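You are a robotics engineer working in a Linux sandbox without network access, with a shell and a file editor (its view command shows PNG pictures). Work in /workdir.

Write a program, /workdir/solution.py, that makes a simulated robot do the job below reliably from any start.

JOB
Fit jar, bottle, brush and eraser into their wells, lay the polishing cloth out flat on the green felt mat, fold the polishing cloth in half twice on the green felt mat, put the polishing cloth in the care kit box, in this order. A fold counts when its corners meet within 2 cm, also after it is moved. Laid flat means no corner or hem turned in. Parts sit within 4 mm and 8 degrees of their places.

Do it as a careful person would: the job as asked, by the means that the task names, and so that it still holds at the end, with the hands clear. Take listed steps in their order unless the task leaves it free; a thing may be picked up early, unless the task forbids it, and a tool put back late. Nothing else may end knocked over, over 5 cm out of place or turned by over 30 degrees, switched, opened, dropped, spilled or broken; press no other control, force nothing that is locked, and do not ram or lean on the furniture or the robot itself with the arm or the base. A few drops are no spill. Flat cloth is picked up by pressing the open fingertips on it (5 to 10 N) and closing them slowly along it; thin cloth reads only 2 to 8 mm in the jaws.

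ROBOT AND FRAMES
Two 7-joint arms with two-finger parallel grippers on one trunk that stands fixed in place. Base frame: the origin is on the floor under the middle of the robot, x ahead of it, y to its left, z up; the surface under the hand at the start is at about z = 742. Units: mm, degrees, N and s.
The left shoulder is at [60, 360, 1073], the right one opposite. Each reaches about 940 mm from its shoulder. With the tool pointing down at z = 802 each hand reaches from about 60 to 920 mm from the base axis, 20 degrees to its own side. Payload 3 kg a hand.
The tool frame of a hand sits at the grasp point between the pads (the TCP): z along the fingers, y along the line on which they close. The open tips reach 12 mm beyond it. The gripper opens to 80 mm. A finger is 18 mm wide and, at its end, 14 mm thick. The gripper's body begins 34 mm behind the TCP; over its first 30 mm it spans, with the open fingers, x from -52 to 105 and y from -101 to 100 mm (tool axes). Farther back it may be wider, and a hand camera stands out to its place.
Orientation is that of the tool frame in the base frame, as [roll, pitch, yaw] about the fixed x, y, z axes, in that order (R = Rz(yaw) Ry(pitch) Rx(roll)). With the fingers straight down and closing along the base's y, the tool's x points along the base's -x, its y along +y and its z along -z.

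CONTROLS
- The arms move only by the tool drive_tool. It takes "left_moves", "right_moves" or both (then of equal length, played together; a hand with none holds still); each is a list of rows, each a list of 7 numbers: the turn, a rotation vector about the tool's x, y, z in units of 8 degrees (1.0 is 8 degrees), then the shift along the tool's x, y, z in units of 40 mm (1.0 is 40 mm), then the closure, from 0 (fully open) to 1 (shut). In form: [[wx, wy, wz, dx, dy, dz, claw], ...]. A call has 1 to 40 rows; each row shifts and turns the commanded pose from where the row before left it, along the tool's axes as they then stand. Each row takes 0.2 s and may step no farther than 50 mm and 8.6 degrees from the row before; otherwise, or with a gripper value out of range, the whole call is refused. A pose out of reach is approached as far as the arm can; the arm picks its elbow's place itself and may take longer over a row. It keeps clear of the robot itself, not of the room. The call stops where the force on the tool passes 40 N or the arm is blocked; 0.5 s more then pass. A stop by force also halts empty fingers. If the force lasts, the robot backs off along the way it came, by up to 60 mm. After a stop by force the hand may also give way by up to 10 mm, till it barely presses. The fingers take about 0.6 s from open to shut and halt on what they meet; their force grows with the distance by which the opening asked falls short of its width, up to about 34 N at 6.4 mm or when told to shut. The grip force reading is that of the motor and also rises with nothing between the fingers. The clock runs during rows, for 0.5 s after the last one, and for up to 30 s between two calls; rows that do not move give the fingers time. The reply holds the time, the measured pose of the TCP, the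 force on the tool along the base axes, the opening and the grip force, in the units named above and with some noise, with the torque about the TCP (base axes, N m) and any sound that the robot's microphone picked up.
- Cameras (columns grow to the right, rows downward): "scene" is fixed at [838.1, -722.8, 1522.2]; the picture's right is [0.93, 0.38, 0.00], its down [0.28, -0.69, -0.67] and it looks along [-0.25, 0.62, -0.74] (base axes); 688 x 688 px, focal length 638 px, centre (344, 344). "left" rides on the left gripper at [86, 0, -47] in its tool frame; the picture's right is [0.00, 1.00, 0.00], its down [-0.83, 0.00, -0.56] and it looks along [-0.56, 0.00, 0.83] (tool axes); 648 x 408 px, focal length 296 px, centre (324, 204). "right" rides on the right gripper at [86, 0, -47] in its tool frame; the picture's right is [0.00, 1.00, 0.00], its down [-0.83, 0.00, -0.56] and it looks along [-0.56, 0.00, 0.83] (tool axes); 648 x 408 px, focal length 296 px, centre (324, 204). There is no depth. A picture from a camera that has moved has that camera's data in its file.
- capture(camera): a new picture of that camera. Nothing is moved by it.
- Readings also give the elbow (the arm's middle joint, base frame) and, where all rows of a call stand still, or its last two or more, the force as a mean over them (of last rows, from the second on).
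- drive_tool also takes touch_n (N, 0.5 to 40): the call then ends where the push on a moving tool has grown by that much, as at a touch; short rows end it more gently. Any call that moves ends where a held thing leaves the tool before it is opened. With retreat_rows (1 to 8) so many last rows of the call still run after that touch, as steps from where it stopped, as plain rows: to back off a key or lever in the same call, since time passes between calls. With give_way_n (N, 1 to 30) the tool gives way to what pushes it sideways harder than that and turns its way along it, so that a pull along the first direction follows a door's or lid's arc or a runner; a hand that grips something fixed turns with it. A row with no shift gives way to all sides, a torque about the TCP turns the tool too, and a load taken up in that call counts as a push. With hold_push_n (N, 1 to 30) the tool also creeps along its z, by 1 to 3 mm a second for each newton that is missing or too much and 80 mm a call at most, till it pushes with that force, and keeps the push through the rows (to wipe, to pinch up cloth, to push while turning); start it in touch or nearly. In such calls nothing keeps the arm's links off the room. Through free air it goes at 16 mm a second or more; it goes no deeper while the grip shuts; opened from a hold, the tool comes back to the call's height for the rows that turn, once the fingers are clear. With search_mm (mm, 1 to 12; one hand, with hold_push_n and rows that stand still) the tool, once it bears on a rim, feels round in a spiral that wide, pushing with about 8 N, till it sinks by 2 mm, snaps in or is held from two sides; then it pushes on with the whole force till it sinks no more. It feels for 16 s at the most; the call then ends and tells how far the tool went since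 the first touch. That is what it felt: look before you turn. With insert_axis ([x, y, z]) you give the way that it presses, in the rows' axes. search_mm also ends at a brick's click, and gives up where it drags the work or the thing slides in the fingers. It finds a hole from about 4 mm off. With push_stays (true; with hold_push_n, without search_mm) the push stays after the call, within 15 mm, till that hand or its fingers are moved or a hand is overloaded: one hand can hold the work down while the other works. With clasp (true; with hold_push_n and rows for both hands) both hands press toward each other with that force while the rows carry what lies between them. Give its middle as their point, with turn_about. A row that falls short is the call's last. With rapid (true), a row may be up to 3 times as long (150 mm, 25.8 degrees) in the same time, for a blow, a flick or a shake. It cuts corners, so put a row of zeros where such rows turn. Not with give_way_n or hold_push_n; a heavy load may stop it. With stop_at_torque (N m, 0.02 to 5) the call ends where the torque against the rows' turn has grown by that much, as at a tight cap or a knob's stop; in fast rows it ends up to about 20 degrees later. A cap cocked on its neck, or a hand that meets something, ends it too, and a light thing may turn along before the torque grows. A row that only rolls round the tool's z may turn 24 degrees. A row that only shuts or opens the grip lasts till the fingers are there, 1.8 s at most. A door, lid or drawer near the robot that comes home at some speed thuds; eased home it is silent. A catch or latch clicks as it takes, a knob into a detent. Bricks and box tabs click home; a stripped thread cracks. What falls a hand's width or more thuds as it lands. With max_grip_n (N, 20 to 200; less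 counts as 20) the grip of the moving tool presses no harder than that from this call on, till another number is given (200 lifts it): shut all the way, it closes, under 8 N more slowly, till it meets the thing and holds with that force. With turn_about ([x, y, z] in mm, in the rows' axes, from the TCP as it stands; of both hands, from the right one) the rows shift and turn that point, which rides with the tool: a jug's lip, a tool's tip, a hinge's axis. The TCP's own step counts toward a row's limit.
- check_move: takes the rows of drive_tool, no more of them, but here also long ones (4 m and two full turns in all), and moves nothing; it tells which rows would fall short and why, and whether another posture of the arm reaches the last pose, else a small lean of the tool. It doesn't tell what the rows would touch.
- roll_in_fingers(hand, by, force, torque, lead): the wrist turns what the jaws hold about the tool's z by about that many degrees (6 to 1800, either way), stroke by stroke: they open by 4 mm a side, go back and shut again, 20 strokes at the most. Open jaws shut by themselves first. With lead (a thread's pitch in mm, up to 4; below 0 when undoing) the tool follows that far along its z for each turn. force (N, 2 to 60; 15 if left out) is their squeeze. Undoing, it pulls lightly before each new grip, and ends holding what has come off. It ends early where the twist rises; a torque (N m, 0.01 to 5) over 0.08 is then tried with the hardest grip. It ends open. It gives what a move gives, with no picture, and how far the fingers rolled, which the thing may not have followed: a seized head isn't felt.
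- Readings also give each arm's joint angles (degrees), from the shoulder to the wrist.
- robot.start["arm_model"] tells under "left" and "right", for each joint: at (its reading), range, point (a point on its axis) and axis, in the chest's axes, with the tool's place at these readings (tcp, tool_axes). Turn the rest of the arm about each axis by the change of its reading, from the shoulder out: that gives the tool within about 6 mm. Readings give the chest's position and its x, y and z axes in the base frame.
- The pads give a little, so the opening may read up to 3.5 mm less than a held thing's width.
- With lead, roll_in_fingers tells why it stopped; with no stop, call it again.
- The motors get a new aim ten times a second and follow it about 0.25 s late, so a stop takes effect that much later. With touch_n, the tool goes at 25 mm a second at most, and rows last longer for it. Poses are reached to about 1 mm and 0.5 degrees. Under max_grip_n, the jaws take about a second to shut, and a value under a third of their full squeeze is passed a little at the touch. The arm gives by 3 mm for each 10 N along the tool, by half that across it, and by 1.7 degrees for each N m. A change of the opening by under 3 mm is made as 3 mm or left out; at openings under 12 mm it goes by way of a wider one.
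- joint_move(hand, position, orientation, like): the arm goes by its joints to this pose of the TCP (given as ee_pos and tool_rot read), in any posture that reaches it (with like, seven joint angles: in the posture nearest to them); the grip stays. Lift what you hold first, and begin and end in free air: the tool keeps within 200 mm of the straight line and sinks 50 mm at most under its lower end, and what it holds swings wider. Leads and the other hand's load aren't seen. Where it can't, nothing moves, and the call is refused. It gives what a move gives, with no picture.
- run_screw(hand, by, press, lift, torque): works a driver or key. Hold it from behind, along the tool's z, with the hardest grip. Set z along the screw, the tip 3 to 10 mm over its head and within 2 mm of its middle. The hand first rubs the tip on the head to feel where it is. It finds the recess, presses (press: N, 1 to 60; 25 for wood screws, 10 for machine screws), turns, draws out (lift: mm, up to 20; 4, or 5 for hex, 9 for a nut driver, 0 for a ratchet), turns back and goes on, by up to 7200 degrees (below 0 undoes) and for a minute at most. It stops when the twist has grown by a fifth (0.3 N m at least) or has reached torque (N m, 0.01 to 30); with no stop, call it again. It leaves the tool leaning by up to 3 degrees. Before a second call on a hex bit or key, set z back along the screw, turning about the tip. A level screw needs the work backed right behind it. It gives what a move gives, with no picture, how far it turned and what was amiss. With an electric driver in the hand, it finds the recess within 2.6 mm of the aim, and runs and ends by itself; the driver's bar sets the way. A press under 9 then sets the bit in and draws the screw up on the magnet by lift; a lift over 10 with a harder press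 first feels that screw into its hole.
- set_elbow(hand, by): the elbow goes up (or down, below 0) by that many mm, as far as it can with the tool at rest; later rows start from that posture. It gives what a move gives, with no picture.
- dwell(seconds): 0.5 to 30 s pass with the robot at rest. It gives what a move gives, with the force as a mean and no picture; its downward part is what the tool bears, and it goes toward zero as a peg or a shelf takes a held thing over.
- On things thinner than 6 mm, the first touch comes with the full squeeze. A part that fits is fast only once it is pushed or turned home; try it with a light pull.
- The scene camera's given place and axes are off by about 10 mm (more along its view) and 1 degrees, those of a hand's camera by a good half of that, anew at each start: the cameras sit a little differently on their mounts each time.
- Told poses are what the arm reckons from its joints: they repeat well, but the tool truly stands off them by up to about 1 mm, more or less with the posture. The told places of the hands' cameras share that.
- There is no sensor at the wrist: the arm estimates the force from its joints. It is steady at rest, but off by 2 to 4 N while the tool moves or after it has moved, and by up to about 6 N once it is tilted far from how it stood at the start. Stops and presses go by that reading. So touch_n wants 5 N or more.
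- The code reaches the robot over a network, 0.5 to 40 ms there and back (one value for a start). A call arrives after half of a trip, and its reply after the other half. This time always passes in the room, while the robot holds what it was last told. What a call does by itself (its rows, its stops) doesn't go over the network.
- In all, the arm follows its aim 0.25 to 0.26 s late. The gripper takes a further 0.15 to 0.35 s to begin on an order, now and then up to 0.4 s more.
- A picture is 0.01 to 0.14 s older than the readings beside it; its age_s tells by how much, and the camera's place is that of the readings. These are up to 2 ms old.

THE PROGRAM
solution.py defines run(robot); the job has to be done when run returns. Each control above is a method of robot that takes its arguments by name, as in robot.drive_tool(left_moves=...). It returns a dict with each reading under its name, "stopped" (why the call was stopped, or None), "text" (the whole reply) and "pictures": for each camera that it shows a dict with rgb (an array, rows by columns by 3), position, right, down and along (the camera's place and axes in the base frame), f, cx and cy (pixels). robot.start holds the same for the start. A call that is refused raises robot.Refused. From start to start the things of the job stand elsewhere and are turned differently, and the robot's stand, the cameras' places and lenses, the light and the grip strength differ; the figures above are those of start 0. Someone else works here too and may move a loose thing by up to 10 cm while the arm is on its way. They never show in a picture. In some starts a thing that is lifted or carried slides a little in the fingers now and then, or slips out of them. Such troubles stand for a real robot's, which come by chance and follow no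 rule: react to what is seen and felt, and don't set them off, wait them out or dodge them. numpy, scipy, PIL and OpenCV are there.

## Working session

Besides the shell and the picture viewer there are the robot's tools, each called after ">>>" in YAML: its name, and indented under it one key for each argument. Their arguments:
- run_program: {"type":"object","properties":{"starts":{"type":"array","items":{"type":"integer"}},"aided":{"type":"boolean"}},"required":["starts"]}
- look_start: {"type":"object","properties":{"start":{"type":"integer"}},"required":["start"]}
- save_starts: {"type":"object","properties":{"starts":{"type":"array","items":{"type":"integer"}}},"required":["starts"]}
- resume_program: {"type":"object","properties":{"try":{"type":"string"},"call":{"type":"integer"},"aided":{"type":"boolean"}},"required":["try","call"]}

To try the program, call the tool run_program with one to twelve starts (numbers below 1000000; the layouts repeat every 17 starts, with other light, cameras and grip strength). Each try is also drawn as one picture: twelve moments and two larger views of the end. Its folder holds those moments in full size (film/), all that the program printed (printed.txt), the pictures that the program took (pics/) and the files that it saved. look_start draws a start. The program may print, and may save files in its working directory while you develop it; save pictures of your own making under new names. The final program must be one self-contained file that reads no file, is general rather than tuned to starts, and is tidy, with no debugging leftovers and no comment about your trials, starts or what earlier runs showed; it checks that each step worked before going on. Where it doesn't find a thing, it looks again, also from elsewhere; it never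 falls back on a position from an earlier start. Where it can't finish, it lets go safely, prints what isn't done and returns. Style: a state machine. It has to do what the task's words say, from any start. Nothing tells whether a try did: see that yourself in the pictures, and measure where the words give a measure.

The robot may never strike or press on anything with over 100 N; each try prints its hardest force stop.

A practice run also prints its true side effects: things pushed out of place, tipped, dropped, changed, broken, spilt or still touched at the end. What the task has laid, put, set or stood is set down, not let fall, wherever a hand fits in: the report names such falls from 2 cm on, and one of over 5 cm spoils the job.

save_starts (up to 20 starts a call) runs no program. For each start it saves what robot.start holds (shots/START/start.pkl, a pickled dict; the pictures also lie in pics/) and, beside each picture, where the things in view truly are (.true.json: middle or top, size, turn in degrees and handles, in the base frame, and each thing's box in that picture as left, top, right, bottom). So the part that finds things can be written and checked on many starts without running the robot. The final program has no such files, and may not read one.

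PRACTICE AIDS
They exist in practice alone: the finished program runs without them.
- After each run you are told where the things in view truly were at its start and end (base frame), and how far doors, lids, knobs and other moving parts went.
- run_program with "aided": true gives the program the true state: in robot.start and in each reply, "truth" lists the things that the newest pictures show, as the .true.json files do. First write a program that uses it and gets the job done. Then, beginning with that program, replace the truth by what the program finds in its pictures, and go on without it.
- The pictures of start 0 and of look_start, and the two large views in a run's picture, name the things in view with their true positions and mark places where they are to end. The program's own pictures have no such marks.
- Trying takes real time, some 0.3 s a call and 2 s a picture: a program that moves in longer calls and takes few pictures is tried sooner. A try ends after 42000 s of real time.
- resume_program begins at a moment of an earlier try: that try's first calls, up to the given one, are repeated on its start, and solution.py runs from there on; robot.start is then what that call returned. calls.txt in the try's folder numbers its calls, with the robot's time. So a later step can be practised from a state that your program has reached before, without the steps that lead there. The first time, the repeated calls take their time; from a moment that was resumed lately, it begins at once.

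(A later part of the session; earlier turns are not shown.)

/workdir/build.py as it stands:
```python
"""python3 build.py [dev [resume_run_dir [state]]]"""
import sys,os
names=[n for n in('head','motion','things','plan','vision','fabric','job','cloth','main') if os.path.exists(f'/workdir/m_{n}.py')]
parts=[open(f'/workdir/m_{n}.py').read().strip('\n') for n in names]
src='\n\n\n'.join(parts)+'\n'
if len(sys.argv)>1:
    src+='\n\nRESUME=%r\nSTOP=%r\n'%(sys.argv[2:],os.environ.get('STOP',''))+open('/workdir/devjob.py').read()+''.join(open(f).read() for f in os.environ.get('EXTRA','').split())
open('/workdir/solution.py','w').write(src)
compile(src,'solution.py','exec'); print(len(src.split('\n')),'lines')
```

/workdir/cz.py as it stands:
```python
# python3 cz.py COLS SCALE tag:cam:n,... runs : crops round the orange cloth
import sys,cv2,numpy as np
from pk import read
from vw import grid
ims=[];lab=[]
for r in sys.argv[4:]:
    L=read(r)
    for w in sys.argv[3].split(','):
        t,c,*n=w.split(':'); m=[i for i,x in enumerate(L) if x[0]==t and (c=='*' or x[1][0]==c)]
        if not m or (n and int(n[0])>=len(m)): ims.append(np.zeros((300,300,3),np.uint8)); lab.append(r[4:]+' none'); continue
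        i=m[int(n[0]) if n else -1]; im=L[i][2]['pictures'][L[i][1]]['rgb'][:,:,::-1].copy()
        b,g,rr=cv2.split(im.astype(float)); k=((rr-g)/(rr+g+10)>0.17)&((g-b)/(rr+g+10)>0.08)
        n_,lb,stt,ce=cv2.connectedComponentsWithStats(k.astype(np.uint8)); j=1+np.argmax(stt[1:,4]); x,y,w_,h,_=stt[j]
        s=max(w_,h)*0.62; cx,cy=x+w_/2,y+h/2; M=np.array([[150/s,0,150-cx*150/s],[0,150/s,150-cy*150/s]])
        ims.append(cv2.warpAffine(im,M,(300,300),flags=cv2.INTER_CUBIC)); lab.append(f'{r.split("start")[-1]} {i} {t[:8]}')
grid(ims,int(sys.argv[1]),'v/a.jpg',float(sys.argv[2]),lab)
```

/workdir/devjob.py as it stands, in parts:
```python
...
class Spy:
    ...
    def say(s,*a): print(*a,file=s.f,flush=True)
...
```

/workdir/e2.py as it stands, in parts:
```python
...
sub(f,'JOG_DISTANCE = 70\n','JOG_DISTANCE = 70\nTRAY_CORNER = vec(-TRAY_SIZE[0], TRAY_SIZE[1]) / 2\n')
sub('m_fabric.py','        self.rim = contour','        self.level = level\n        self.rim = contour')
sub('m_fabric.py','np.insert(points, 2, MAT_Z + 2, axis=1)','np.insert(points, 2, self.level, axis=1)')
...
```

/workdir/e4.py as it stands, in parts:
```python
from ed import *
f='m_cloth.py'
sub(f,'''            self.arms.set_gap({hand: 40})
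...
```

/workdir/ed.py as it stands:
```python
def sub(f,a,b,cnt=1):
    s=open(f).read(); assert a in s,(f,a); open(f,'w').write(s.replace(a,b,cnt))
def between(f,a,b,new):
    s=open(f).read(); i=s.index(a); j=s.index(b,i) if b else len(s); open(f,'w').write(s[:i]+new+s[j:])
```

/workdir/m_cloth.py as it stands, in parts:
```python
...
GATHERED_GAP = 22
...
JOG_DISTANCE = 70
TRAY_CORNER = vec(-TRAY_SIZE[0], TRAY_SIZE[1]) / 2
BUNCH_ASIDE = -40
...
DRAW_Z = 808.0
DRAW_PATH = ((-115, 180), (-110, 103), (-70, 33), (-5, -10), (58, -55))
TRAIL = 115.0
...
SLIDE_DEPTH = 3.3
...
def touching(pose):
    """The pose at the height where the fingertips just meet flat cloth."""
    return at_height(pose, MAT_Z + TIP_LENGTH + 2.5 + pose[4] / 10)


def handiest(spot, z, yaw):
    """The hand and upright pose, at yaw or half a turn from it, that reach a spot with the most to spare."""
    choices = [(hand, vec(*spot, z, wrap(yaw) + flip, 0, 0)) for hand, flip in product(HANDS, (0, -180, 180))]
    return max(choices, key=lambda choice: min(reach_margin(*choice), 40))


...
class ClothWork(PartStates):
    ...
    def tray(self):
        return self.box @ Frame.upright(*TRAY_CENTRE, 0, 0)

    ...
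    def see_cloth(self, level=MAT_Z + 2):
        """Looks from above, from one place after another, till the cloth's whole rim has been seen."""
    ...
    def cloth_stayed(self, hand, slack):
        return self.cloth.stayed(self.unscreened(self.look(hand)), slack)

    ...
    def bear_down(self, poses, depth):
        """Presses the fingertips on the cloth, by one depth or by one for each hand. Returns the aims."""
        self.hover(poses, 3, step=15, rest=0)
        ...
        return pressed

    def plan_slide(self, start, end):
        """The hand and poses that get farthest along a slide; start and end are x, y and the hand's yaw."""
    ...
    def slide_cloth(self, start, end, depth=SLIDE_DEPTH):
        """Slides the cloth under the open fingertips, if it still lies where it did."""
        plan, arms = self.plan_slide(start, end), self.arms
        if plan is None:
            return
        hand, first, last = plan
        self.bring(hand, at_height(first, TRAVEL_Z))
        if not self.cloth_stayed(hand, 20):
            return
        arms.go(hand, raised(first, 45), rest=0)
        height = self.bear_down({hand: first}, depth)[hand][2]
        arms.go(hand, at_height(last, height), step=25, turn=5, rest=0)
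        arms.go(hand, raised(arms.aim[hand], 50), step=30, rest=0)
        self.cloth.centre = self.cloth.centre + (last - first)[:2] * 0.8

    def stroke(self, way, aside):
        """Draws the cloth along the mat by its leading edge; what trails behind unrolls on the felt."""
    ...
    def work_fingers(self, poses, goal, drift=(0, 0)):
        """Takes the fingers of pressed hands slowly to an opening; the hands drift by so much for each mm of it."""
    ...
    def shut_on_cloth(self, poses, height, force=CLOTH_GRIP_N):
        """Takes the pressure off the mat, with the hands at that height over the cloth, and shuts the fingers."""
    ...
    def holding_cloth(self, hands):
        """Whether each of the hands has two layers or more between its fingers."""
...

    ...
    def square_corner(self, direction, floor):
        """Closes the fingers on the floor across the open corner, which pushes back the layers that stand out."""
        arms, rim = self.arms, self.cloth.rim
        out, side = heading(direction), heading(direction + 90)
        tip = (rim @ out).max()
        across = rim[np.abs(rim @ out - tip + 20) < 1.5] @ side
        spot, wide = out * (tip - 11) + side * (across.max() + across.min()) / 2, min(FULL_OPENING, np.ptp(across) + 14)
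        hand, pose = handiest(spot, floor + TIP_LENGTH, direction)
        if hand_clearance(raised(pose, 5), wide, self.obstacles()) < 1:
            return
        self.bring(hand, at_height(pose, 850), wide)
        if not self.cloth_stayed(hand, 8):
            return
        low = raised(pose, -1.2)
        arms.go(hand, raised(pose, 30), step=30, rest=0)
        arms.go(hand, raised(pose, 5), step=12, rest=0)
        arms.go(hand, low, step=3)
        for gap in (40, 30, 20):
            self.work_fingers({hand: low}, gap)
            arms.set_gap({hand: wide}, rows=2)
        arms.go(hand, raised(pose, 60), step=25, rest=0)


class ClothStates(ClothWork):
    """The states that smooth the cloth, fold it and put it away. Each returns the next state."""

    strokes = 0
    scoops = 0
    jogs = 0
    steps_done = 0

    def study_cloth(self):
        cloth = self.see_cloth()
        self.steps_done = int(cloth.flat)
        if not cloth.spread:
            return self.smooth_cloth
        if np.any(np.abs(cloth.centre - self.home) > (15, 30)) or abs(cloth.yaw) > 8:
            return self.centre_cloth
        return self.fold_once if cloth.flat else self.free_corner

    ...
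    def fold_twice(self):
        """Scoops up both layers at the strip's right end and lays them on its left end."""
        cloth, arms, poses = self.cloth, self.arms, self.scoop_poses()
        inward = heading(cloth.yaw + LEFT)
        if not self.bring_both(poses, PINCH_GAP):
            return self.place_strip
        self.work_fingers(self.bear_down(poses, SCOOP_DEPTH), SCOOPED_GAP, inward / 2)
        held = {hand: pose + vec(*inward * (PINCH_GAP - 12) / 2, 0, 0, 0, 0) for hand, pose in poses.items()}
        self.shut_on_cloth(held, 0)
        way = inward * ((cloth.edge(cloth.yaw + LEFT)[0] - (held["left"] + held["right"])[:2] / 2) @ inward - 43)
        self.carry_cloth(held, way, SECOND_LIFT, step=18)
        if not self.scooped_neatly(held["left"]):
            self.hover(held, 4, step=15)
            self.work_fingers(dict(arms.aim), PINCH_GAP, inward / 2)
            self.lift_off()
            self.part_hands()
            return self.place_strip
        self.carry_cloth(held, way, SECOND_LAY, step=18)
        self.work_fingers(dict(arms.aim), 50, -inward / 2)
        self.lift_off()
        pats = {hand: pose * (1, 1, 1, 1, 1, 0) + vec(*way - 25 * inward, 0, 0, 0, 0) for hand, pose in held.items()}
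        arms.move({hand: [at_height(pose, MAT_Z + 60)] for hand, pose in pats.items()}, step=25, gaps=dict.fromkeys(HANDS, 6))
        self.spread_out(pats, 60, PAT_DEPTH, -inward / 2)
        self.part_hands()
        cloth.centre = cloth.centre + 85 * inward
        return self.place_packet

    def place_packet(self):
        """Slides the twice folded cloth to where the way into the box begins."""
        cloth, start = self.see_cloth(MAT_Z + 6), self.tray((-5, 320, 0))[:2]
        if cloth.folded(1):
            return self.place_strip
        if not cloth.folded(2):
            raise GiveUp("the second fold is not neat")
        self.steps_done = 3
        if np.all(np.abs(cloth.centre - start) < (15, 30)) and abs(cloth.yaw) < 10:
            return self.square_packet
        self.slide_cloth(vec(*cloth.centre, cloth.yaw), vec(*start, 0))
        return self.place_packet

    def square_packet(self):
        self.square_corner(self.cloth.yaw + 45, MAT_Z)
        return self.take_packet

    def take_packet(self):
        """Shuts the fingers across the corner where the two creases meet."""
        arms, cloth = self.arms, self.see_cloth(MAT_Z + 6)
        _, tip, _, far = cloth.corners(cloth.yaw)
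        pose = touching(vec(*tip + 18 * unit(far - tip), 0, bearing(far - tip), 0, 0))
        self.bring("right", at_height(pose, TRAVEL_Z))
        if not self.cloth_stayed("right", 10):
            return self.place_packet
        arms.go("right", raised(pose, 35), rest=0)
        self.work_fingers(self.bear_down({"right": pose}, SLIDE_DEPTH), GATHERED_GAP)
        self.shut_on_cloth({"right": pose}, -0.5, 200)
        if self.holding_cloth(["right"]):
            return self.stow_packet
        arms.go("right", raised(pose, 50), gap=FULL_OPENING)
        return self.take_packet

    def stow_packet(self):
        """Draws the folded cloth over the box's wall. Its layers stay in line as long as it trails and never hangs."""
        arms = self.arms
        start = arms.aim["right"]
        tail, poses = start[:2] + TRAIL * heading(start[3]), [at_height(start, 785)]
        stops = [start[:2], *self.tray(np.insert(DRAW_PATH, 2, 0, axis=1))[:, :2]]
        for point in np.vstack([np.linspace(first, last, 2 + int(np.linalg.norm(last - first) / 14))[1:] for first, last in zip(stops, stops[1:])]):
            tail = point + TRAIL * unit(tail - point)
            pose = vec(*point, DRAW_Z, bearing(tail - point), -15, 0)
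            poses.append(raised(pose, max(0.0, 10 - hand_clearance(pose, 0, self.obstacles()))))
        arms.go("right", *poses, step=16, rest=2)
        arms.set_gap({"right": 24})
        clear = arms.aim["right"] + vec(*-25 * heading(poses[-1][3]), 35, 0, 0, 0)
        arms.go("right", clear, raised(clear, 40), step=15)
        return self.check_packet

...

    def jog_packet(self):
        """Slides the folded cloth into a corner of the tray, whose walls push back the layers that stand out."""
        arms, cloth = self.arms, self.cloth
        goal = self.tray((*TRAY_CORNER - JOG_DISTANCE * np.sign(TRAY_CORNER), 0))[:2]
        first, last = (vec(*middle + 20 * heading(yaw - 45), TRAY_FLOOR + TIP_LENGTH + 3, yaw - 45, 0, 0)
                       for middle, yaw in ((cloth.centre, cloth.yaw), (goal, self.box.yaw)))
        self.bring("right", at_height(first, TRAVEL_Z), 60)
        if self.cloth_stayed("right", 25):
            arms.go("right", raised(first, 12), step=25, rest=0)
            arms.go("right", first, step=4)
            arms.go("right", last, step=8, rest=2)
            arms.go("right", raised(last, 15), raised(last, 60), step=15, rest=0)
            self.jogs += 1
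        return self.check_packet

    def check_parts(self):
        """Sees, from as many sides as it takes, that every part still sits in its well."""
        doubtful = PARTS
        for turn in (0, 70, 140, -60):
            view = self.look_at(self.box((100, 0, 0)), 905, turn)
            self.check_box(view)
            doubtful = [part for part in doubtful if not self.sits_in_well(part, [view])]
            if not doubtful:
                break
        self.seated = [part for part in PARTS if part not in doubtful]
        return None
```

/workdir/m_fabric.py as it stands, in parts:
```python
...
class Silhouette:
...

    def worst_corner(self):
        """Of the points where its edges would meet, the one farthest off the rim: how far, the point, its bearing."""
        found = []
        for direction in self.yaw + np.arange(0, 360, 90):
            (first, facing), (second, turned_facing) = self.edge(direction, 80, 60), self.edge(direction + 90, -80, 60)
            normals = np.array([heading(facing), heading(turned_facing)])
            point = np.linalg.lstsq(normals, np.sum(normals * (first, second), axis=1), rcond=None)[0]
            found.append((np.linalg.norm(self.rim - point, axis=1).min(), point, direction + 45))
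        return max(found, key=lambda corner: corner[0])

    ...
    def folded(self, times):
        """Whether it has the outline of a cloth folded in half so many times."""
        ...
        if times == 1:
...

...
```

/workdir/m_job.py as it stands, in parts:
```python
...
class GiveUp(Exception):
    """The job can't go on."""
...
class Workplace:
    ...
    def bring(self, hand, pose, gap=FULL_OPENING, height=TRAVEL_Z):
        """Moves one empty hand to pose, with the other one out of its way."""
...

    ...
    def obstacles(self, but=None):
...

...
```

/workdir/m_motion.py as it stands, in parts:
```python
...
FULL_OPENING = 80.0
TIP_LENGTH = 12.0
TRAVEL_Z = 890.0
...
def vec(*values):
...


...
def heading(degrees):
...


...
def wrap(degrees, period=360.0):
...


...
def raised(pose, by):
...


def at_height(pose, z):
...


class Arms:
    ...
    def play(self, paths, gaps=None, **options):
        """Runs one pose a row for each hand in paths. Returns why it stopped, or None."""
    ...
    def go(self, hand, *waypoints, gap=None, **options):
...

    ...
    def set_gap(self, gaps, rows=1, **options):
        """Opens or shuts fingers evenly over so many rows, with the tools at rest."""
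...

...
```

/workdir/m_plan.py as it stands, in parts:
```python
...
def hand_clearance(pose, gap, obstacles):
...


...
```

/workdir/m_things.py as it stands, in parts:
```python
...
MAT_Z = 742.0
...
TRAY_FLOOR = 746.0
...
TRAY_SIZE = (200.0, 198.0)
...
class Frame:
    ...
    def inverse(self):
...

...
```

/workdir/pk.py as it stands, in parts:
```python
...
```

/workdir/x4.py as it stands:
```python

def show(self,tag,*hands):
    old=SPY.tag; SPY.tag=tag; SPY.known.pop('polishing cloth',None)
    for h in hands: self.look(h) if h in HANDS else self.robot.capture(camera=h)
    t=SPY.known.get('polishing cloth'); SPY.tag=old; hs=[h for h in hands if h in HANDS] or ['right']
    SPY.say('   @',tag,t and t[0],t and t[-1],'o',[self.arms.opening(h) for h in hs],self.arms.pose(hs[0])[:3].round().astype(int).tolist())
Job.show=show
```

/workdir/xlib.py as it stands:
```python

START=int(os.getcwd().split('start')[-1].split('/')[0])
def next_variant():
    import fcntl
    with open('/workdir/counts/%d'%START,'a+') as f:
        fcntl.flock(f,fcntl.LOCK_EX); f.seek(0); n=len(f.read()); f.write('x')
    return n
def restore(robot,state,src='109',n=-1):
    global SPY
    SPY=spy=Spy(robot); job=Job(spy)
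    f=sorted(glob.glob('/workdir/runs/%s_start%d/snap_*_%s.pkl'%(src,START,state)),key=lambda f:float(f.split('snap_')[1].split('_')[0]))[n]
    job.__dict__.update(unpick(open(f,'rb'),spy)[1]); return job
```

View /workdir/v/a.jpg

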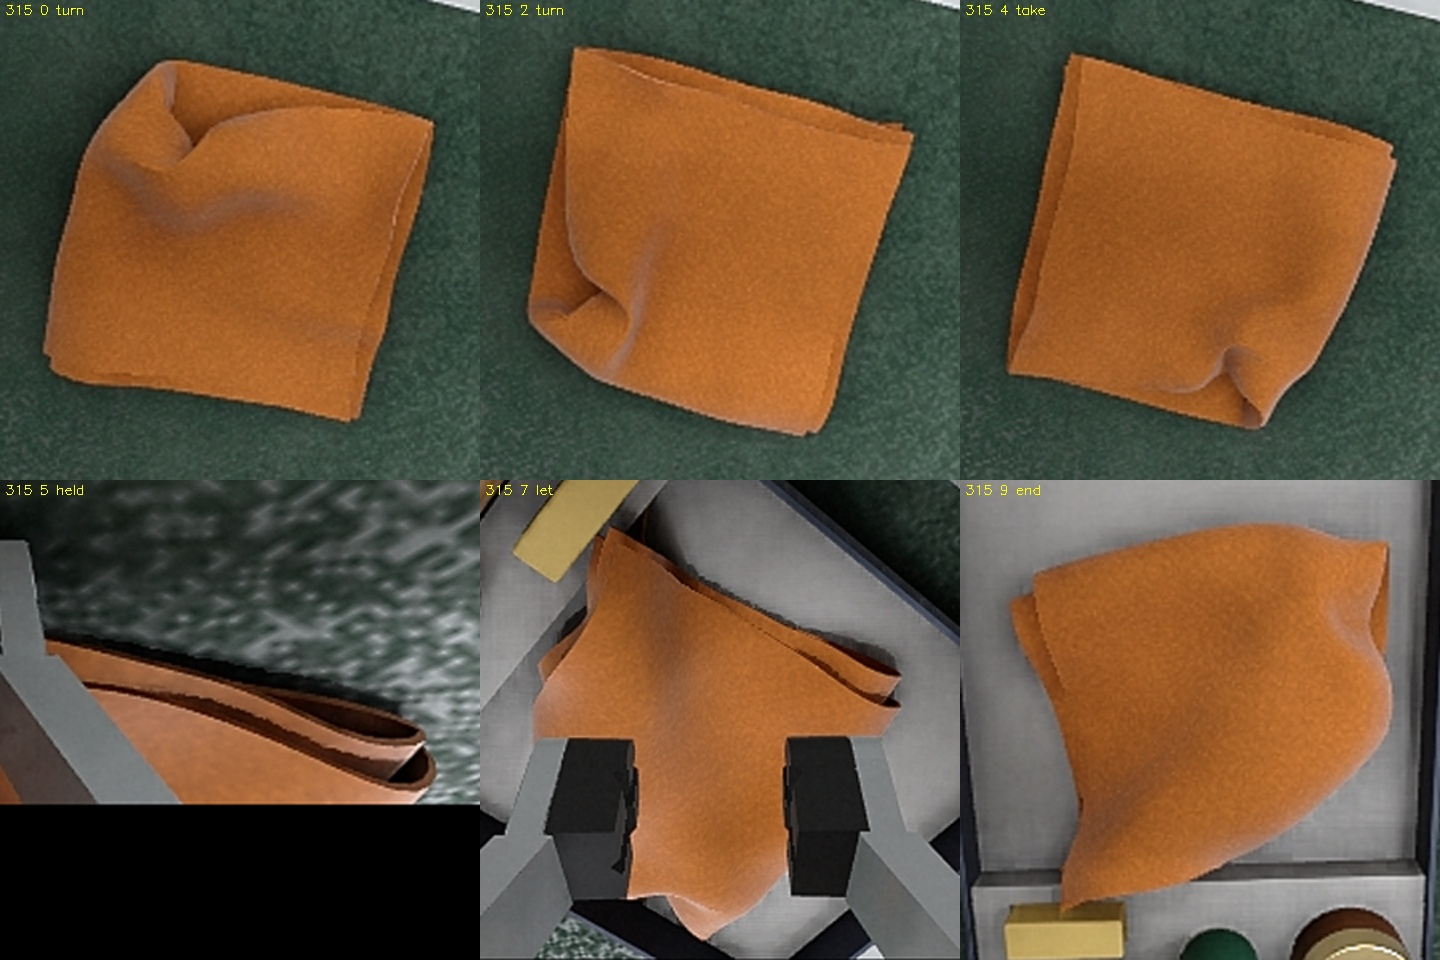

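```bash
cd /workdir && cp m_cloth.py old_cloth10.txt && python3 - <<'E'
from ed import *
f='m_cloth.py'
sub(f,"TRAY_CORNER = vec(-TRAY_SIZE[0], TRAY_SIZE[1]) / 2","TRAY_CORNER = vec(TRAY_SIZE[0], -TRAY_SIZE[1]) / 2\nCORNER_GRIP = 26\nLEADING = -135.0")
sub(f,"(-70, 33), (-5, -10), (58, -55))","(-75, 30), (-20, -18), (38, -62))")
sub(f,'''        """Slides the cloth under the open fingertips, if it still lies where it did."""
        plan, arms = self.plan_slide(start, end), self.arms
        if plan is None:
            return
''','''        """Slides the cloth under the open fingertips, if it still lies where it did. Returns how far that turned it."""
        plan, arms = self.plan_slide(start, end), self.arms
        if plan is None:
            return 0
''')
sub(f,'''        if not self.cloth_stayed(hand, 20):
            return
        arms.go(hand, raised(first, 45), rest=0)''','''        if not self.cloth_stayed(hand, 20):
            return 0
        arms.go(hand, raised(first, 45), rest=0)''')
sub(f,'''        self.cloth.centre = self.cloth.centre + (last - first)[:2] * 0.8
''','''        self.cloth.centre = self.cloth.centre + (last - first)[:2] * 0.8
        return last[3] - first[3]
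''')
sub(f,'''    steps_done = 0
''','''    steps_done = 0
    open_corner = None
''')
sub(f,'''        cloth.centre = cloth.centre + 85 * inward
''','''        cloth.centre = cloth.centre + 85 * inward
        self.open_corner = cloth.yaw + 45
''')
between(f,'    def place_packet(self):','    def stow_packet','''    def place_packet(self):
        """Slides the twice folded cloth to where the way into the box begins, and turns its open corner to lead."""
        cloth, start = self.see_cloth(MAT_Z + 6), self.tray((-5, 320, 0))[:2]
        if cloth.folded(1):
            return self.place_strip
        if not cloth.folded(2):
            raise GiveUp("the second fold is not neat")
        self.steps_done = 3
        self.open_corner += wrap(cloth.yaw + 45 - self.open_corner, 90)
        turn = wrap(LEADING - self.open_corner)
        if np.all(np.abs(cloth.centre - start) < (15, 30)) and abs(turn) < 10:
            return self.square_packet
        self.open_corner += self.slide_cloth(vec(*cloth.centre, cloth.yaw), vec(*start, cloth.yaw + np.clip(turn, -100, 100)))
        return self.place_packet

    def square_packet(self):
        self.square_corner(self.open_corner, MAT_Z)
        return self.take_packet

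    def take_packet(self):
        """Shuts the fingers across the open corner, which keeps its four layers together."""
        arms, cloth = self.arms, self.see_cloth(MAT_Z + 6)
        pose = touching(vec(*cloth.behind_corner(cloth.yaw + LEADING, CORNER_GRIP)[0], 0, cloth.yaw + LEADING + 180, 0, 0))
        self.bring("right", at_height(pose, TRAVEL_Z))
        if not self.cloth_stayed("right", 10):
            return self.place_packet
        arms.go("right", raised(pose, 35), rest=0)
        self.work_fingers(self.bear_down({"right": pose}, SLIDE_DEPTH), GATHERED_GAP)
        self.shut_on_cloth({"right": pose}, -0.5, 200)
        if self.holding_cloth(["right"]):
            return self.stow_packet
        arms.go("right", raised(pose, 50), gap=FULL_OPENING)
        return self.take_packet

''')
sub(f,'''        arms, rim = self.arms, self.cloth.rim
        out, side = heading(direction), heading(direction + 90)
        tip = (rim @ out).max()
        across = rim[np.abs(rim @ out - tip + 20) < 1.5] @ side
        spot, wide = out * (tip - 11) + side * (across.max() + across.min()) / 2, min(FULL_OPENING, np.ptp(across) + 14)
        hand, pose = handiest(spot, floor + TIP_LENGTH, direction)
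''','''        arms, (spot, width) = self.arms, self.cloth.behind_corner(direction, 11)
        hand, pose = handiest(spot, floor + TIP_LENGTH, direction)
        wide = min(FULL_OPENING, width + 14)
''')
sub(f,'''        arms.set_gap({"right": 24})
''','''        arms.set_gap({"right": 36})
''')
between(f,'    def jog_packet(self):','    def check_parts','''    def jog_packet(self):
        """Slides the folded cloth into a corner of the tray, whose walls push back the layers that stand out."""
        arms, cloth = self.arms, self.cloth
        middle = np.clip(self.tray.inverse()((*cloth.centre, 0))[:2], -35, 35)
        goal = TRAY_CORNER - JOG_DISTANCE * np.sign(TRAY_CORNER)
        first, last = (vec(*self.tray((*spot, 0))[:2] + 12 * heading(yaw - 45), TRAY_FLOOR + TIP_LENGTH + 3, yaw, 0, 0)
                       for spot, yaw in ((middle, cloth.yaw), (goal, self.box.yaw)))
        self.jogs += 1
        if min(hand_clearance(raised(pose, 3), 60, self.obstacles()) for pose in (first, last)) < 1:
            return self.check_packet
        self.bring("right", at_height(first, TRAVEL_Z), 60)
        if self.cloth_stayed("right", 25):
            arms.go("right", raised(first, 12), step=25, rest=0)
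            arms.go("right", first, step=4)
            arms.go("right", last, step=8, rest=2)
            arms.go("right", raised(last, 15), raised(last, 60), step=15, rest=0)
        return self.check_packet

''')
f='m_fabric.py'
sub(f,'''    def worst_corner(self):''','''    def behind_corner(self, direction, depth):
        """The point that far behind the corner that faces in direction, and the cloth's width a little behind that."""
        out, side = heading(direction), heading(direction + 90)
        level = (self.rim @ out).max() - depth
        across = self.rim[np.abs(self.rim @ out - level + 9) < 1.5] @ side
        return out * level + side * (across.max() + across.min()) / 2, np.ptp(across)

    def worst_corner(self):''')
E
cat m_plan.py | sed -n 1,110p
cat > x19.py <<'E'
_stow=ClothStates.stow_packet
def stow_packet(self):
    self.show('held','right'); r=_stow(self); self.show('let','right'); return r
ClothStates.stow_packet=stow_packet
E
cat > x18.py <<'E'
_run=run
def run(robot):
    self=restore(robot,'square_packet'); self.arms.reading=robot.start; self.open_corner=self.cloth.yaw+45
    state=self.place_packet
    while state:
        SPY.tag=state.__name__; SPY.say('== '+SPY.tag); state=state()
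E
EXTRA="x4.py xlib.py x19.py x18.py" python3 build.py dev
```

```text
# ---------------------------------------------------------------------------
# Room for the hand
# ---------------------------------------------------------------------------


def lattice(xs, ys, zs):
    return np.stack(np.meshgrid(xs, ys, zs), -1).reshape(-1, 3).astype(float)


HAND_BODY = np.vstack([lattice((-22, 0, 22), np.linspace(-101, 101, 17), (-34, -55, -80)),
                       lattice((-52, -37), np.linspace(-20, 20, 4), (-34, -70)),
                       lattice(np.linspace(40, 105, 6), np.linspace(-22, 22, 5), (-34,)),
                       lattice((-50, 0, 50), (-50, 0, 50), (-110, -160, -210))])


def finger_points(gap):
    half = np.vstack([lattice((-9, 0, 9), (gap / 2, gap / 2 + 14), (TIP_LENGTH, 0)),
                      lattice((-11, 11), (gap / 2 + 20,), (-14,)), lattice((-13, 13), (gap / 2 + 32,), (-30,))])
    return np.vstack([half, half * (1, -1, 1)])


@dataclass
class Obstacle:
    """An upright prism with a rounded rectangle for its footprint."""
    place: Frame
    half: tuple
    radius: float
    top: float

    @staticmethod
    def of_part(part, place):
        if part.round and place.tilt < UPRIGHT:
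            return Obstacle(place, (0, 0), part.size[0] / 2, place.origin[2] + part.size[2])
        halves = place.axes * part.size / 2
        longest = halves[:, np.argmax(np.linalg.norm(halves[:2], axis=0))]
        middle = Frame.upright(*place(part.middle), bearing(longest))
        extent = np.abs(middle.axes.T @ halves).sum(axis=1)
        return Obstacle(middle, extent[:2], 0, middle.origin[2] + extent[2])

    def beside(self, points):
        local = np.abs(self.place.inverse()(points)[..., :2]) - self.half
        return np.linalg.norm(np.maximum(local, 0), axis=-1) - self.radius

    def distance(self, points):
        return np.maximum(self.beside(points), points[..., 2] - self.top)


def box_obstacles(box):
    length, width = BOX_SIZE
    walls = [((side * length / 2, 0), (0, width / 2)) for side in (-1, 1)]
    walls += [((0, side * width / 2), (length / 2, 0)) for side in (-1, 1)]
    return [Obstacle(box @ Frame.upright(*middle, 0, 0), half, 3, BOX_TOP) for middle, half in walls] + [
        Obstacle(box @ Frame.upright(101, 0, 0, 0), (40, width / 2), 0, INSERT_TOP),
        Obstacle(box, (length / 2, width / 2), 0, TRAY_FLOOR)]


def clearance(points, obstacles):
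    return min(obstacle.distance(points).min() for obstacle in obstacles)


def hand_clearance(pose, gap, obstacles):
    points = Frame.of_tool(pose)(np.vstack([HAND_BODY, finger_points(gap)]))
    return min(clearance(points, obstacles), points[:, 2].min() - MAT_Z)


def open_gap(part, grip):
    return min(FULL_OPENING, part.span(grip) + 22)


def corners(part):
    length, width, height = part.size
    return lattice((-length / 2, length / 2), (-width / 2, width / 2), (0, height))


def standing_grips(part, place):
    """Ways to hold a standing part: each the part's place and the tool's frame on it."""
    for turn, shift, pitch in product(range(0, 360, 15 if part.round else 180), part.grip_shifts, part.pitches):
        grip = Frame.of_tool(vec(shift, 0, part.grip_height, part.grip_turn, pitch, 0))
        yield place @ Frame.upright(0, 0, 0, turn), grip


def fallen_grips(part, place, goal):
    """Holds across a level width of a fallen part, with the fingers slanting down both where it lies and at goal."""
    for spin, turn in product((0, 180), (0,) if part.round else (0, 90)):
        side = place @ Frame.upright(0, 0, 0, spin)
        if abs((side.axes @ turned(turn))[2, 1]) > 0.5:
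            continue
        for shift, drop, pitch in product((-8, 0, 8), (2, 10, 22) + (40, 55) * (part is BOTTLE), range(-175, 180, 10)):
            grip = Frame.of_tool(vec(*heading(turn) * shift, part.size[2] - drop, turn, pitch, 0))
            at_goal = min((goal.axes @ turned(other_spin) @ grip.axes)[2, 2] for other_spin in (0, 180))
            if (side @ grip).axes[2, 2] < -0.6 and at_goal < -0.4 and grip.inverse()(corners(part))[:, 2].min() > -31:
                yield side, grip


def laid_down(part, place):
    """The part on its side over an upright place, with its top toward the robot."""
    return Frame(place.origin + (part.size[2] / 2, 0, 0), turned(wrap(place.yaw, 90), 90) @ turned(90 * (not part.round)))


def reachable_pose(hand, tool):
    """The tool frame as a pose whose yaw lies in the middle of the hand's range."""
    return tool.as_pose(bearing(tool.origin - SHOULDERS[hand]) + sum(YAW_RANGE[hand]) / 2)


def ease(hand, pose, gap, obstacles, room):
    """How comfortable a pose is; below zero where it can't be taken."""
    return min(reach_margin(hand, pose) / 30, (hand_clearance(pose, gap, obstacles) - room) / (2 * room), 1.0)


def best_release(hand, part, grip, goal, obstacles, from_yaw, may_lean=False):
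1980 lines
```

>>> resume_program:
  try: "109_start315"
  call: 262
  aided: true

```text
start 315: the program ran to its end; ended at 491 s after 76 calls; force stops 0; side effects: none; picture: runs/124_start315/film.png
truly, at the start (base frame, mm): shoe cream jar middle [517.0, 16.0, 763.0], turned 84.0 degrees; sole wash bottle middle [618.0, -121.0, 788.0], turned 137.0 degrees; polish brush middle [494.0, -106.0, 760.0], turned -112.0 degrees; suede eraser middle [749.0, -63.0, 758.0], turned -34.0 degrees; polishing cloth middle [725.0, 167.0, 753.0], its own corners [[631.0, 264.0, 744.0], [546.0, 163.0, 743.0], [826.0, 99.0, 743.0], [900.0, 189.0, 748.0]], 39% lying open; green felt mat top [710.0, -115.0, 742.0], turned 90.0 degrees; care kit box top [616.0, -420.0, 746.0], turned -90.0 degrees; care kit box middle [655.0, -420.0, 755.0], turned -90.0 degrees
truly, at the end (base frame, mm): shoe cream jar middle [768.0, -358.0, 771.0], turned 98.0 degrees; sole wash bottle middle [765.0, -417.0, 796.0], turned 73.0 degrees; polish brush middle [779.0, -484.0, 768.0], turned -91.0 degrees; suede eraser middle [741.0, -482.0, 766.0], turned -92.0 degrees; polishing cloth middle [655.0, -449.0, 755.0], its own corners [[722.0, -508.0, 749.0], [726.0, -506.0, 774.0], [723.0, -497.0, 749.0], [723.0, -477.0, 747.0]], 23% lying open; care kit box top [624.0, -421.0, 746.0], turned -92.0 degrees; care kit box middle [663.0, -423.0, 755.0], turned -92.0 degrees; number one cube middle [580.0, 440.0, 754.0], turned -96.0 degrees; dune style block middle [580.0, 530.0, 754.0], turned -90.0 degrees; harbour style block middle [642.0, 445.0, 754.0], turned -87.0 degrees; number zero cube middle [642.0, 530.0, 754.0], turned -82.0 degrees; meadow style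 block middle [704.0, 530.0, 754.0], turned -88.0 degrees; sale header middle [780.0, 460.0, 781.0], turned -90.0 degrees; header rack middle [780.0, 460.0, 750.0], turned -90.0 degrees
```

```bash
cd /workdir && grep -E '==|@|> cloth|truth polishing|stopped' runs/124_start315/trace.txt | cut -c1-200; python3 cz.py 3 1.6 take_packet:*:0,take_packet:*:1,let:r,check_packet:r:0,check_packet:r:1,check_packet:r:2 124_start315
```

```text
== place_packet
     truth polishing cloth [[698, -31, 743], [700, -32, 751], [700, -30, 749], [695, -21, 743]] 0.28 779.0
   > cloth share 0.258 yaw 1.0 [ 628. -100.] [[549, -29], [558, -156], [702, -176], [693, -23]] [127, 145, 153, 144, 212, 190] TRUE ([8, 3, 12, 10, 6, 14], (0.28, 779.0))
== place_packet
     truth polishing cloth [[550, -40, 743], [551, -37, 751], [549, -38, 749], [541, -44, 743]] 0.26 777.0
   > cloth share 0.259 yaw 9.5 [ 629. -100.] [[541, -46], [571, -189], [695, -164], [692, -16]] [146, 126, 148, 154, 194, 211] TRUE ([9, 3, 12, 10, 6, 15], (0.26, 777.0))
== place_packet
     truth polishing cloth [[555, -164, 743], [551, -164, 755], [553, -167, 748], [557, -174, 743]] 0.26 779.0
   > cloth share 0.253 yaw -1.0 [626. -99.] [[559, -20], [556, -173], [704, -169], [707, -50]] [153, 148, 119, 151, 208, 195] TRUE ([13, 8, 9, 10, 6, 17], (0.26, 779.0))
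== square_packet
== take_packet
     truth polishing cloth [[552, -168, 743], [553, -165, 755], [553, -170, 752], [554, -169, 744]] 0.26 781.0
   > cloth share 0.251 yaw -1.0 [627. -98.] [[558, -20], [551, -169], [704, -169], [707, -49]] [149, 153, 120, 152, 209, 197] TRUE ([12, 6, 8, 2, 9, 12], (0.26, 781.0))
== stow_packet
     truth polishing cloth [[557, -167, 750], [561, -160, 779], [560, -167, 774], [564, -162, 748]] 0.22 790.0
   @ held [[557, -167, 750], [561, -160, 779], [560, -167, 774], [564, -162, 748]] 790.0 o [4.8] [573, -153, 756]
     truth polishing cloth [[705, -495, 754], [692, -485, 791], [703, -488, 781], [702, -476, 760]] 0.22 802.0
   @ let [[705, -495, 754], [692, -485, 791], [703, -488, 781], [702, -476, 760]] 802.0 o [35.5] [674, -505, 884]
== check_packet
== jog_packet
== check_packet
     truth polishing cloth [[722, -508, 749], [726, -506, 774], [723, -497, 749], [723, -477, 747]] 0.23 784.0
== check_parts
```

View /workdir/v/a.jpg

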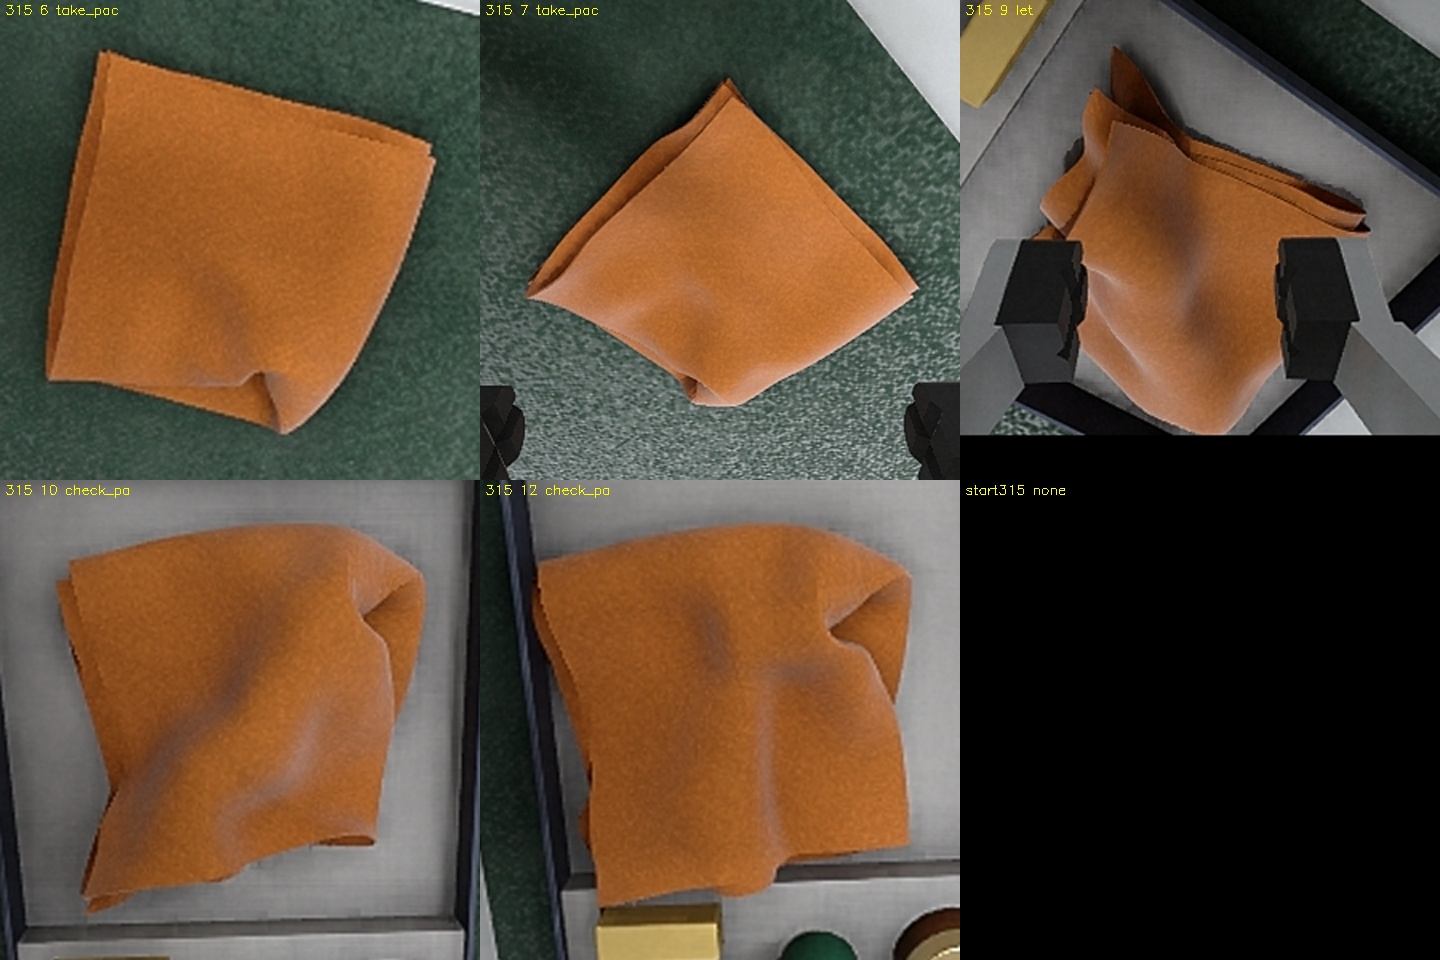

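```bash
cd /workdir && cp m_cloth.py old_cloth11.txt && cp old_cloth10.txt m_cloth.py && cat > x20.py <<'E'
def sweep(self,V,tag):
    arms=self.arms; SPY.tag=tag
    cloth=self.see_cloth(MAT_Z+6); direction=cloth.yaw-135; out=heading(direction)
    u,v=heading(cloth.yaw+180),heading(cloth.yaw-90)
    corner=u*(cloth.rim@u).max()+v*(cloth.rim@v).max()
    SPY.say('   > corner',corner,'missing',np.linalg.norm(cloth.rim-corner,axis=1).min())
    if V==0:
        pin=corner-out*108; r=7
        def at(gap,depth): return touching(vec(*pin+out*(gap/2+7),0,direction+90,0,-r))+vec(0,0,-depth+(gap/2+7)*math.sin(math.radians(r)),0,0,0)
        self.bring('right',at_height(at(6,0),TRAVEL_Z),6)
        arms.go('right',at(6,-40),rest=0); arms.go('right',at(6,-3),step=15,rest=0); arms.go('right',at(6,1.5),step=3)
        gaps=np.linspace(6,80,16)[1:]
        arms.play({'right':[at(g,1.5) for g in gaps]},{'right':gaps},max_grip_n=200)
        self.show('swept','right')
        arms.go('right',at(80,-50),step=15)
    else:
        z=(0,754,749,758)[V]+TIP_LENGTH
        a=vec(*corner-out*105,z,direction+180,0,0); b=vec(*corner+out*10,z,direction+180,0,0)
        self.bring('right',at_height(a,TRAVEL_Z),14)
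        arms.go('right',raised(a,30),rest=0); arms.go('right',a,step=8); arms.go('right',b,step=8)
        self.show('swept','right')
        arms.go('right',raised(b,50),step=15)
def run(robot):
    self=restore(robot,'square_packet'); self.arms.reading=robot.start; V=next_variant(); print('variant',V)
    sweep(self,V,'a'); sweep(self,V,'b'); SPY.tag='c'; self.see_cloth(MAT_Z+6)
E
rm -rf counts; mkdir counts; EXTRA="x4.py xlib.py x20.py" python3 build.py dev
```

```text
1989 lines
```

>>> resume_program:
  try: "109_start315"
  call: 262
  aided: true

```text
start 315: the program ran to its end; ended at 412 s after 25 calls; force stops 0; side effects: none; picture: runs/125_start315/film.png
truly, at the start (base frame, mm): shoe cream jar middle [517.0, 16.0, 763.0], turned 84.0 degrees; sole wash bottle middle [618.0, -121.0, 788.0], turned 137.0 degrees; polish brush middle [494.0, -106.0, 760.0], turned -112.0 degrees; suede eraser middle [749.0, -63.0, 758.0], turned -34.0 degrees; polishing cloth middle [725.0, 167.0, 753.0], its own corners [[631.0, 264.0, 744.0], [546.0, 163.0, 743.0], [826.0, 99.0, 743.0], [900.0, 189.0, 748.0]], 39% lying open; green felt mat top [710.0, -115.0, 742.0], turned 90.0 degrees; care kit box top [616.0, -420.0, 746.0], turned -90.0 degrees; care kit box middle [655.0, -420.0, 755.0], turned -90.0 degrees
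truly, at the end (base frame, mm): shoe cream jar middle [768.0, -358.0, 771.0], turned 98.0 degrees; sole wash bottle middle [765.0, -417.0, 796.0], turned 73.0 degrees; polish brush middle [779.0, -484.0, 768.0], turned -91.0 degrees; suede eraser middle [741.0, -482.0, 766.0], turned -92.0 degrees; polishing cloth middle [628.0, -99.0, 747.0], its own corners [[700.0, -32.0, 743.0], [704.0, -34.0, 754.0], [703.0, -32.0, 749.0], [697.0, -23.0, 743.0]], 28% lying open; green felt mat top [710.0, -115.0, 742.0], turned 90.0 degrees; care kit box top [624.0, -421.0, 746.0], turned -92.0 degrees; number one cube middle [580.0, 440.0, 754.0], turned -96.0 degrees; dune style block middle [580.0, 530.0, 754.0], turned -90.0 degrees; harbour style block middle [642.0, 445.0, 754.0], turned -87.0 degrees; number zero cube middle [642.0, 530.0, 754.0], turned -82.0 degrees; meadow style block middle [704.0, 530.0, 754.0], turned -88.0 degrees; sale header middle [780.0, 460.0, 781.0], turned -90.0 degrees; header rack middle [780.0, 460.0, 750.0], turned -90.0 degrees; care kit box middle [663.0, -423.0, 755.0], turned -92.0 degrees
variant 0
```

>>> resume_program:
  try: "109_start315"
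  call: 262
  aided: true

```text
start 315: the program ran to its end; ended at 408 s after 23 calls; force stops 0; side effects: none; picture: runs/126_start315/film.png
truly, at the start (base frame, mm): shoe cream jar middle [517.0, 16.0, 763.0], turned 84.0 degrees; sole wash bottle middle [618.0, -121.0, 788.0], turned 137.0 degrees; polish brush middle [494.0, -106.0, 760.0], turned -112.0 degrees; suede eraser middle [749.0, -63.0, 758.0], turned -34.0 degrees; polishing cloth middle [725.0, 167.0, 753.0], its own corners [[631.0, 264.0, 744.0], [546.0, 163.0, 743.0], [826.0, 99.0, 743.0], [900.0, 189.0, 748.0]], 39% lying open; green felt mat top [710.0, -115.0, 742.0], turned 90.0 degrees; care kit box top [616.0, -420.0, 746.0], turned -90.0 degrees; care kit box middle [655.0, -420.0, 755.0], turned -90.0 degrees
truly, at the end (base frame, mm): shoe cream jar middle [768.0, -358.0, 771.0], turned 98.0 degrees; sole wash bottle middle [765.0, -417.0, 796.0], turned 73.0 degrees; polish brush middle [779.0, -484.0, 768.0], turned -91.0 degrees; suede eraser middle [741.0, -482.0, 766.0], turned -92.0 degrees; polishing cloth middle [498.0, -226.0, 747.0], its own corners [[590.0, -151.0, 743.0], [531.0, -167.0, 754.0], [540.0, -155.0, 748.0], [586.0, -143.0, 744.0]], 30% lying open; green felt mat top [710.0, -115.0, 742.0], turned 90.0 degrees; care kit box top [624.0, -421.0, 746.0], turned -92.0 degrees; number one cube middle [580.0, 440.0, 754.0], turned -96.0 degrees; dune style block middle [580.0, 530.0, 754.0], turned -90.0 degrees; harbour style block middle [642.0, 445.0, 754.0], turned -87.0 degrees; number zero cube middle [642.0, 530.0, 754.0], turned -82.0 degrees; meadow style block middle [704.0, 530.0, 754.0], turned -88.0 degrees;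 sale header middle [780.0, 460.0, 781.0], turned -90.0 degrees; care kit box middle [663.0, -423.0, 755.0], turned -92.0 degrees; header rack middle [780.0, 460.0, 750.0], turned -90.0 degrees
variant 1
```

```bash
cd /workdir && for r in 125 126; do grep -E '==|@|> c|stopped' runs/${r}_start315/trace.txt | cut -c1-200; done; python3 cz.py 5 1.2 a:r:0,swept:r:0,b:r:0,swept:r:1,c:r:0 125_start315 126_start315
```

```text
   > cloth share 0.257 yaw 0.6 [ 628. -101.] [[550, -29], [557, -155], [703, -175], [702, -31]] [126, 147, 144, 152, 211, 191] TRUE ([8, 3, 12, 10, 6, 14], (0.28, 779.0))
   > corner [ 548.6 -183.2] missing 27.8578257972791
   @ swept [[698, -33, 743], [702, -34, 754], [701, -32, 749], [695, -23, 743]] 764.0 o [79.8] [592, -139, 763]
   > cloth share 0.264 yaw -1.3 [ 625. -102.] [[551, -24], [551, -165], [699, -178], [706, -36]] [141, 149, 142, 155, 214, 202] TRUE ([12, 5, 12, 9, 7, 17], (0.28, 766.0))
   > corner [ 543.9 -180.2] missing 16.082287454331116
   @ swept [[700, -32, 743], [704, -34, 753], [703, -32, 749], [697, -23, 743]] 773.0 o [80.0] [588, -138, 764]
   > cloth share 0.264 yaw -1.6 [ 627. -101.] [[555, -21], [547, -158], [700, -177], [707, -34]] [137, 154, 143, 153, 213, 202] TRUE ([12, 5, 12, 9, 7, 17], (0.28, 772.0))
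   > cloth share 0.257 yaw 1.0 [ 628. -100.] [[550, -28], [555, -153], [703, -174], [701, -30]] [125, 149, 144, 151, 211, 191] TRUE ([8, 3, 12, 10, 6, 14], (0.28, 779.0))
   > corner [ 549.  -183.8] missing 28.46327111168261
   @ swept [[647, -91, 743], [614, -100, 754], [622, -92, 749], [643, -84, 743]] 778.0 o [13.8] [542, -191, 766]
   > cloth share 0.266 yaw -0.5 [ 565. -161.] [[501, -83], [494, -219], [637, -239], [643, -85]] [136, 144, 154, 142, 207, 200] TRUE ([36, 12, 23, 8, 26, 35], (0.28, 780.0))
   > corner [ 471.9 -244.2] missing 33.466548820420314
   @ swept [[590, -151, 743], [531, -168, 753], [540, -155, 748], [586, -143, 744]] 769.0 o [14.6] [464, -252, 766]
   > cloth share 0.296 yaw -1.8 [ 499. -223.] [[443, -139], [440, -300], [577, -298], [586, -145]] [161, 137, 153, 143, 208, 213] TRUE ([62, 16, 48, 9, 50, 61], (0.3, 769.0))
```

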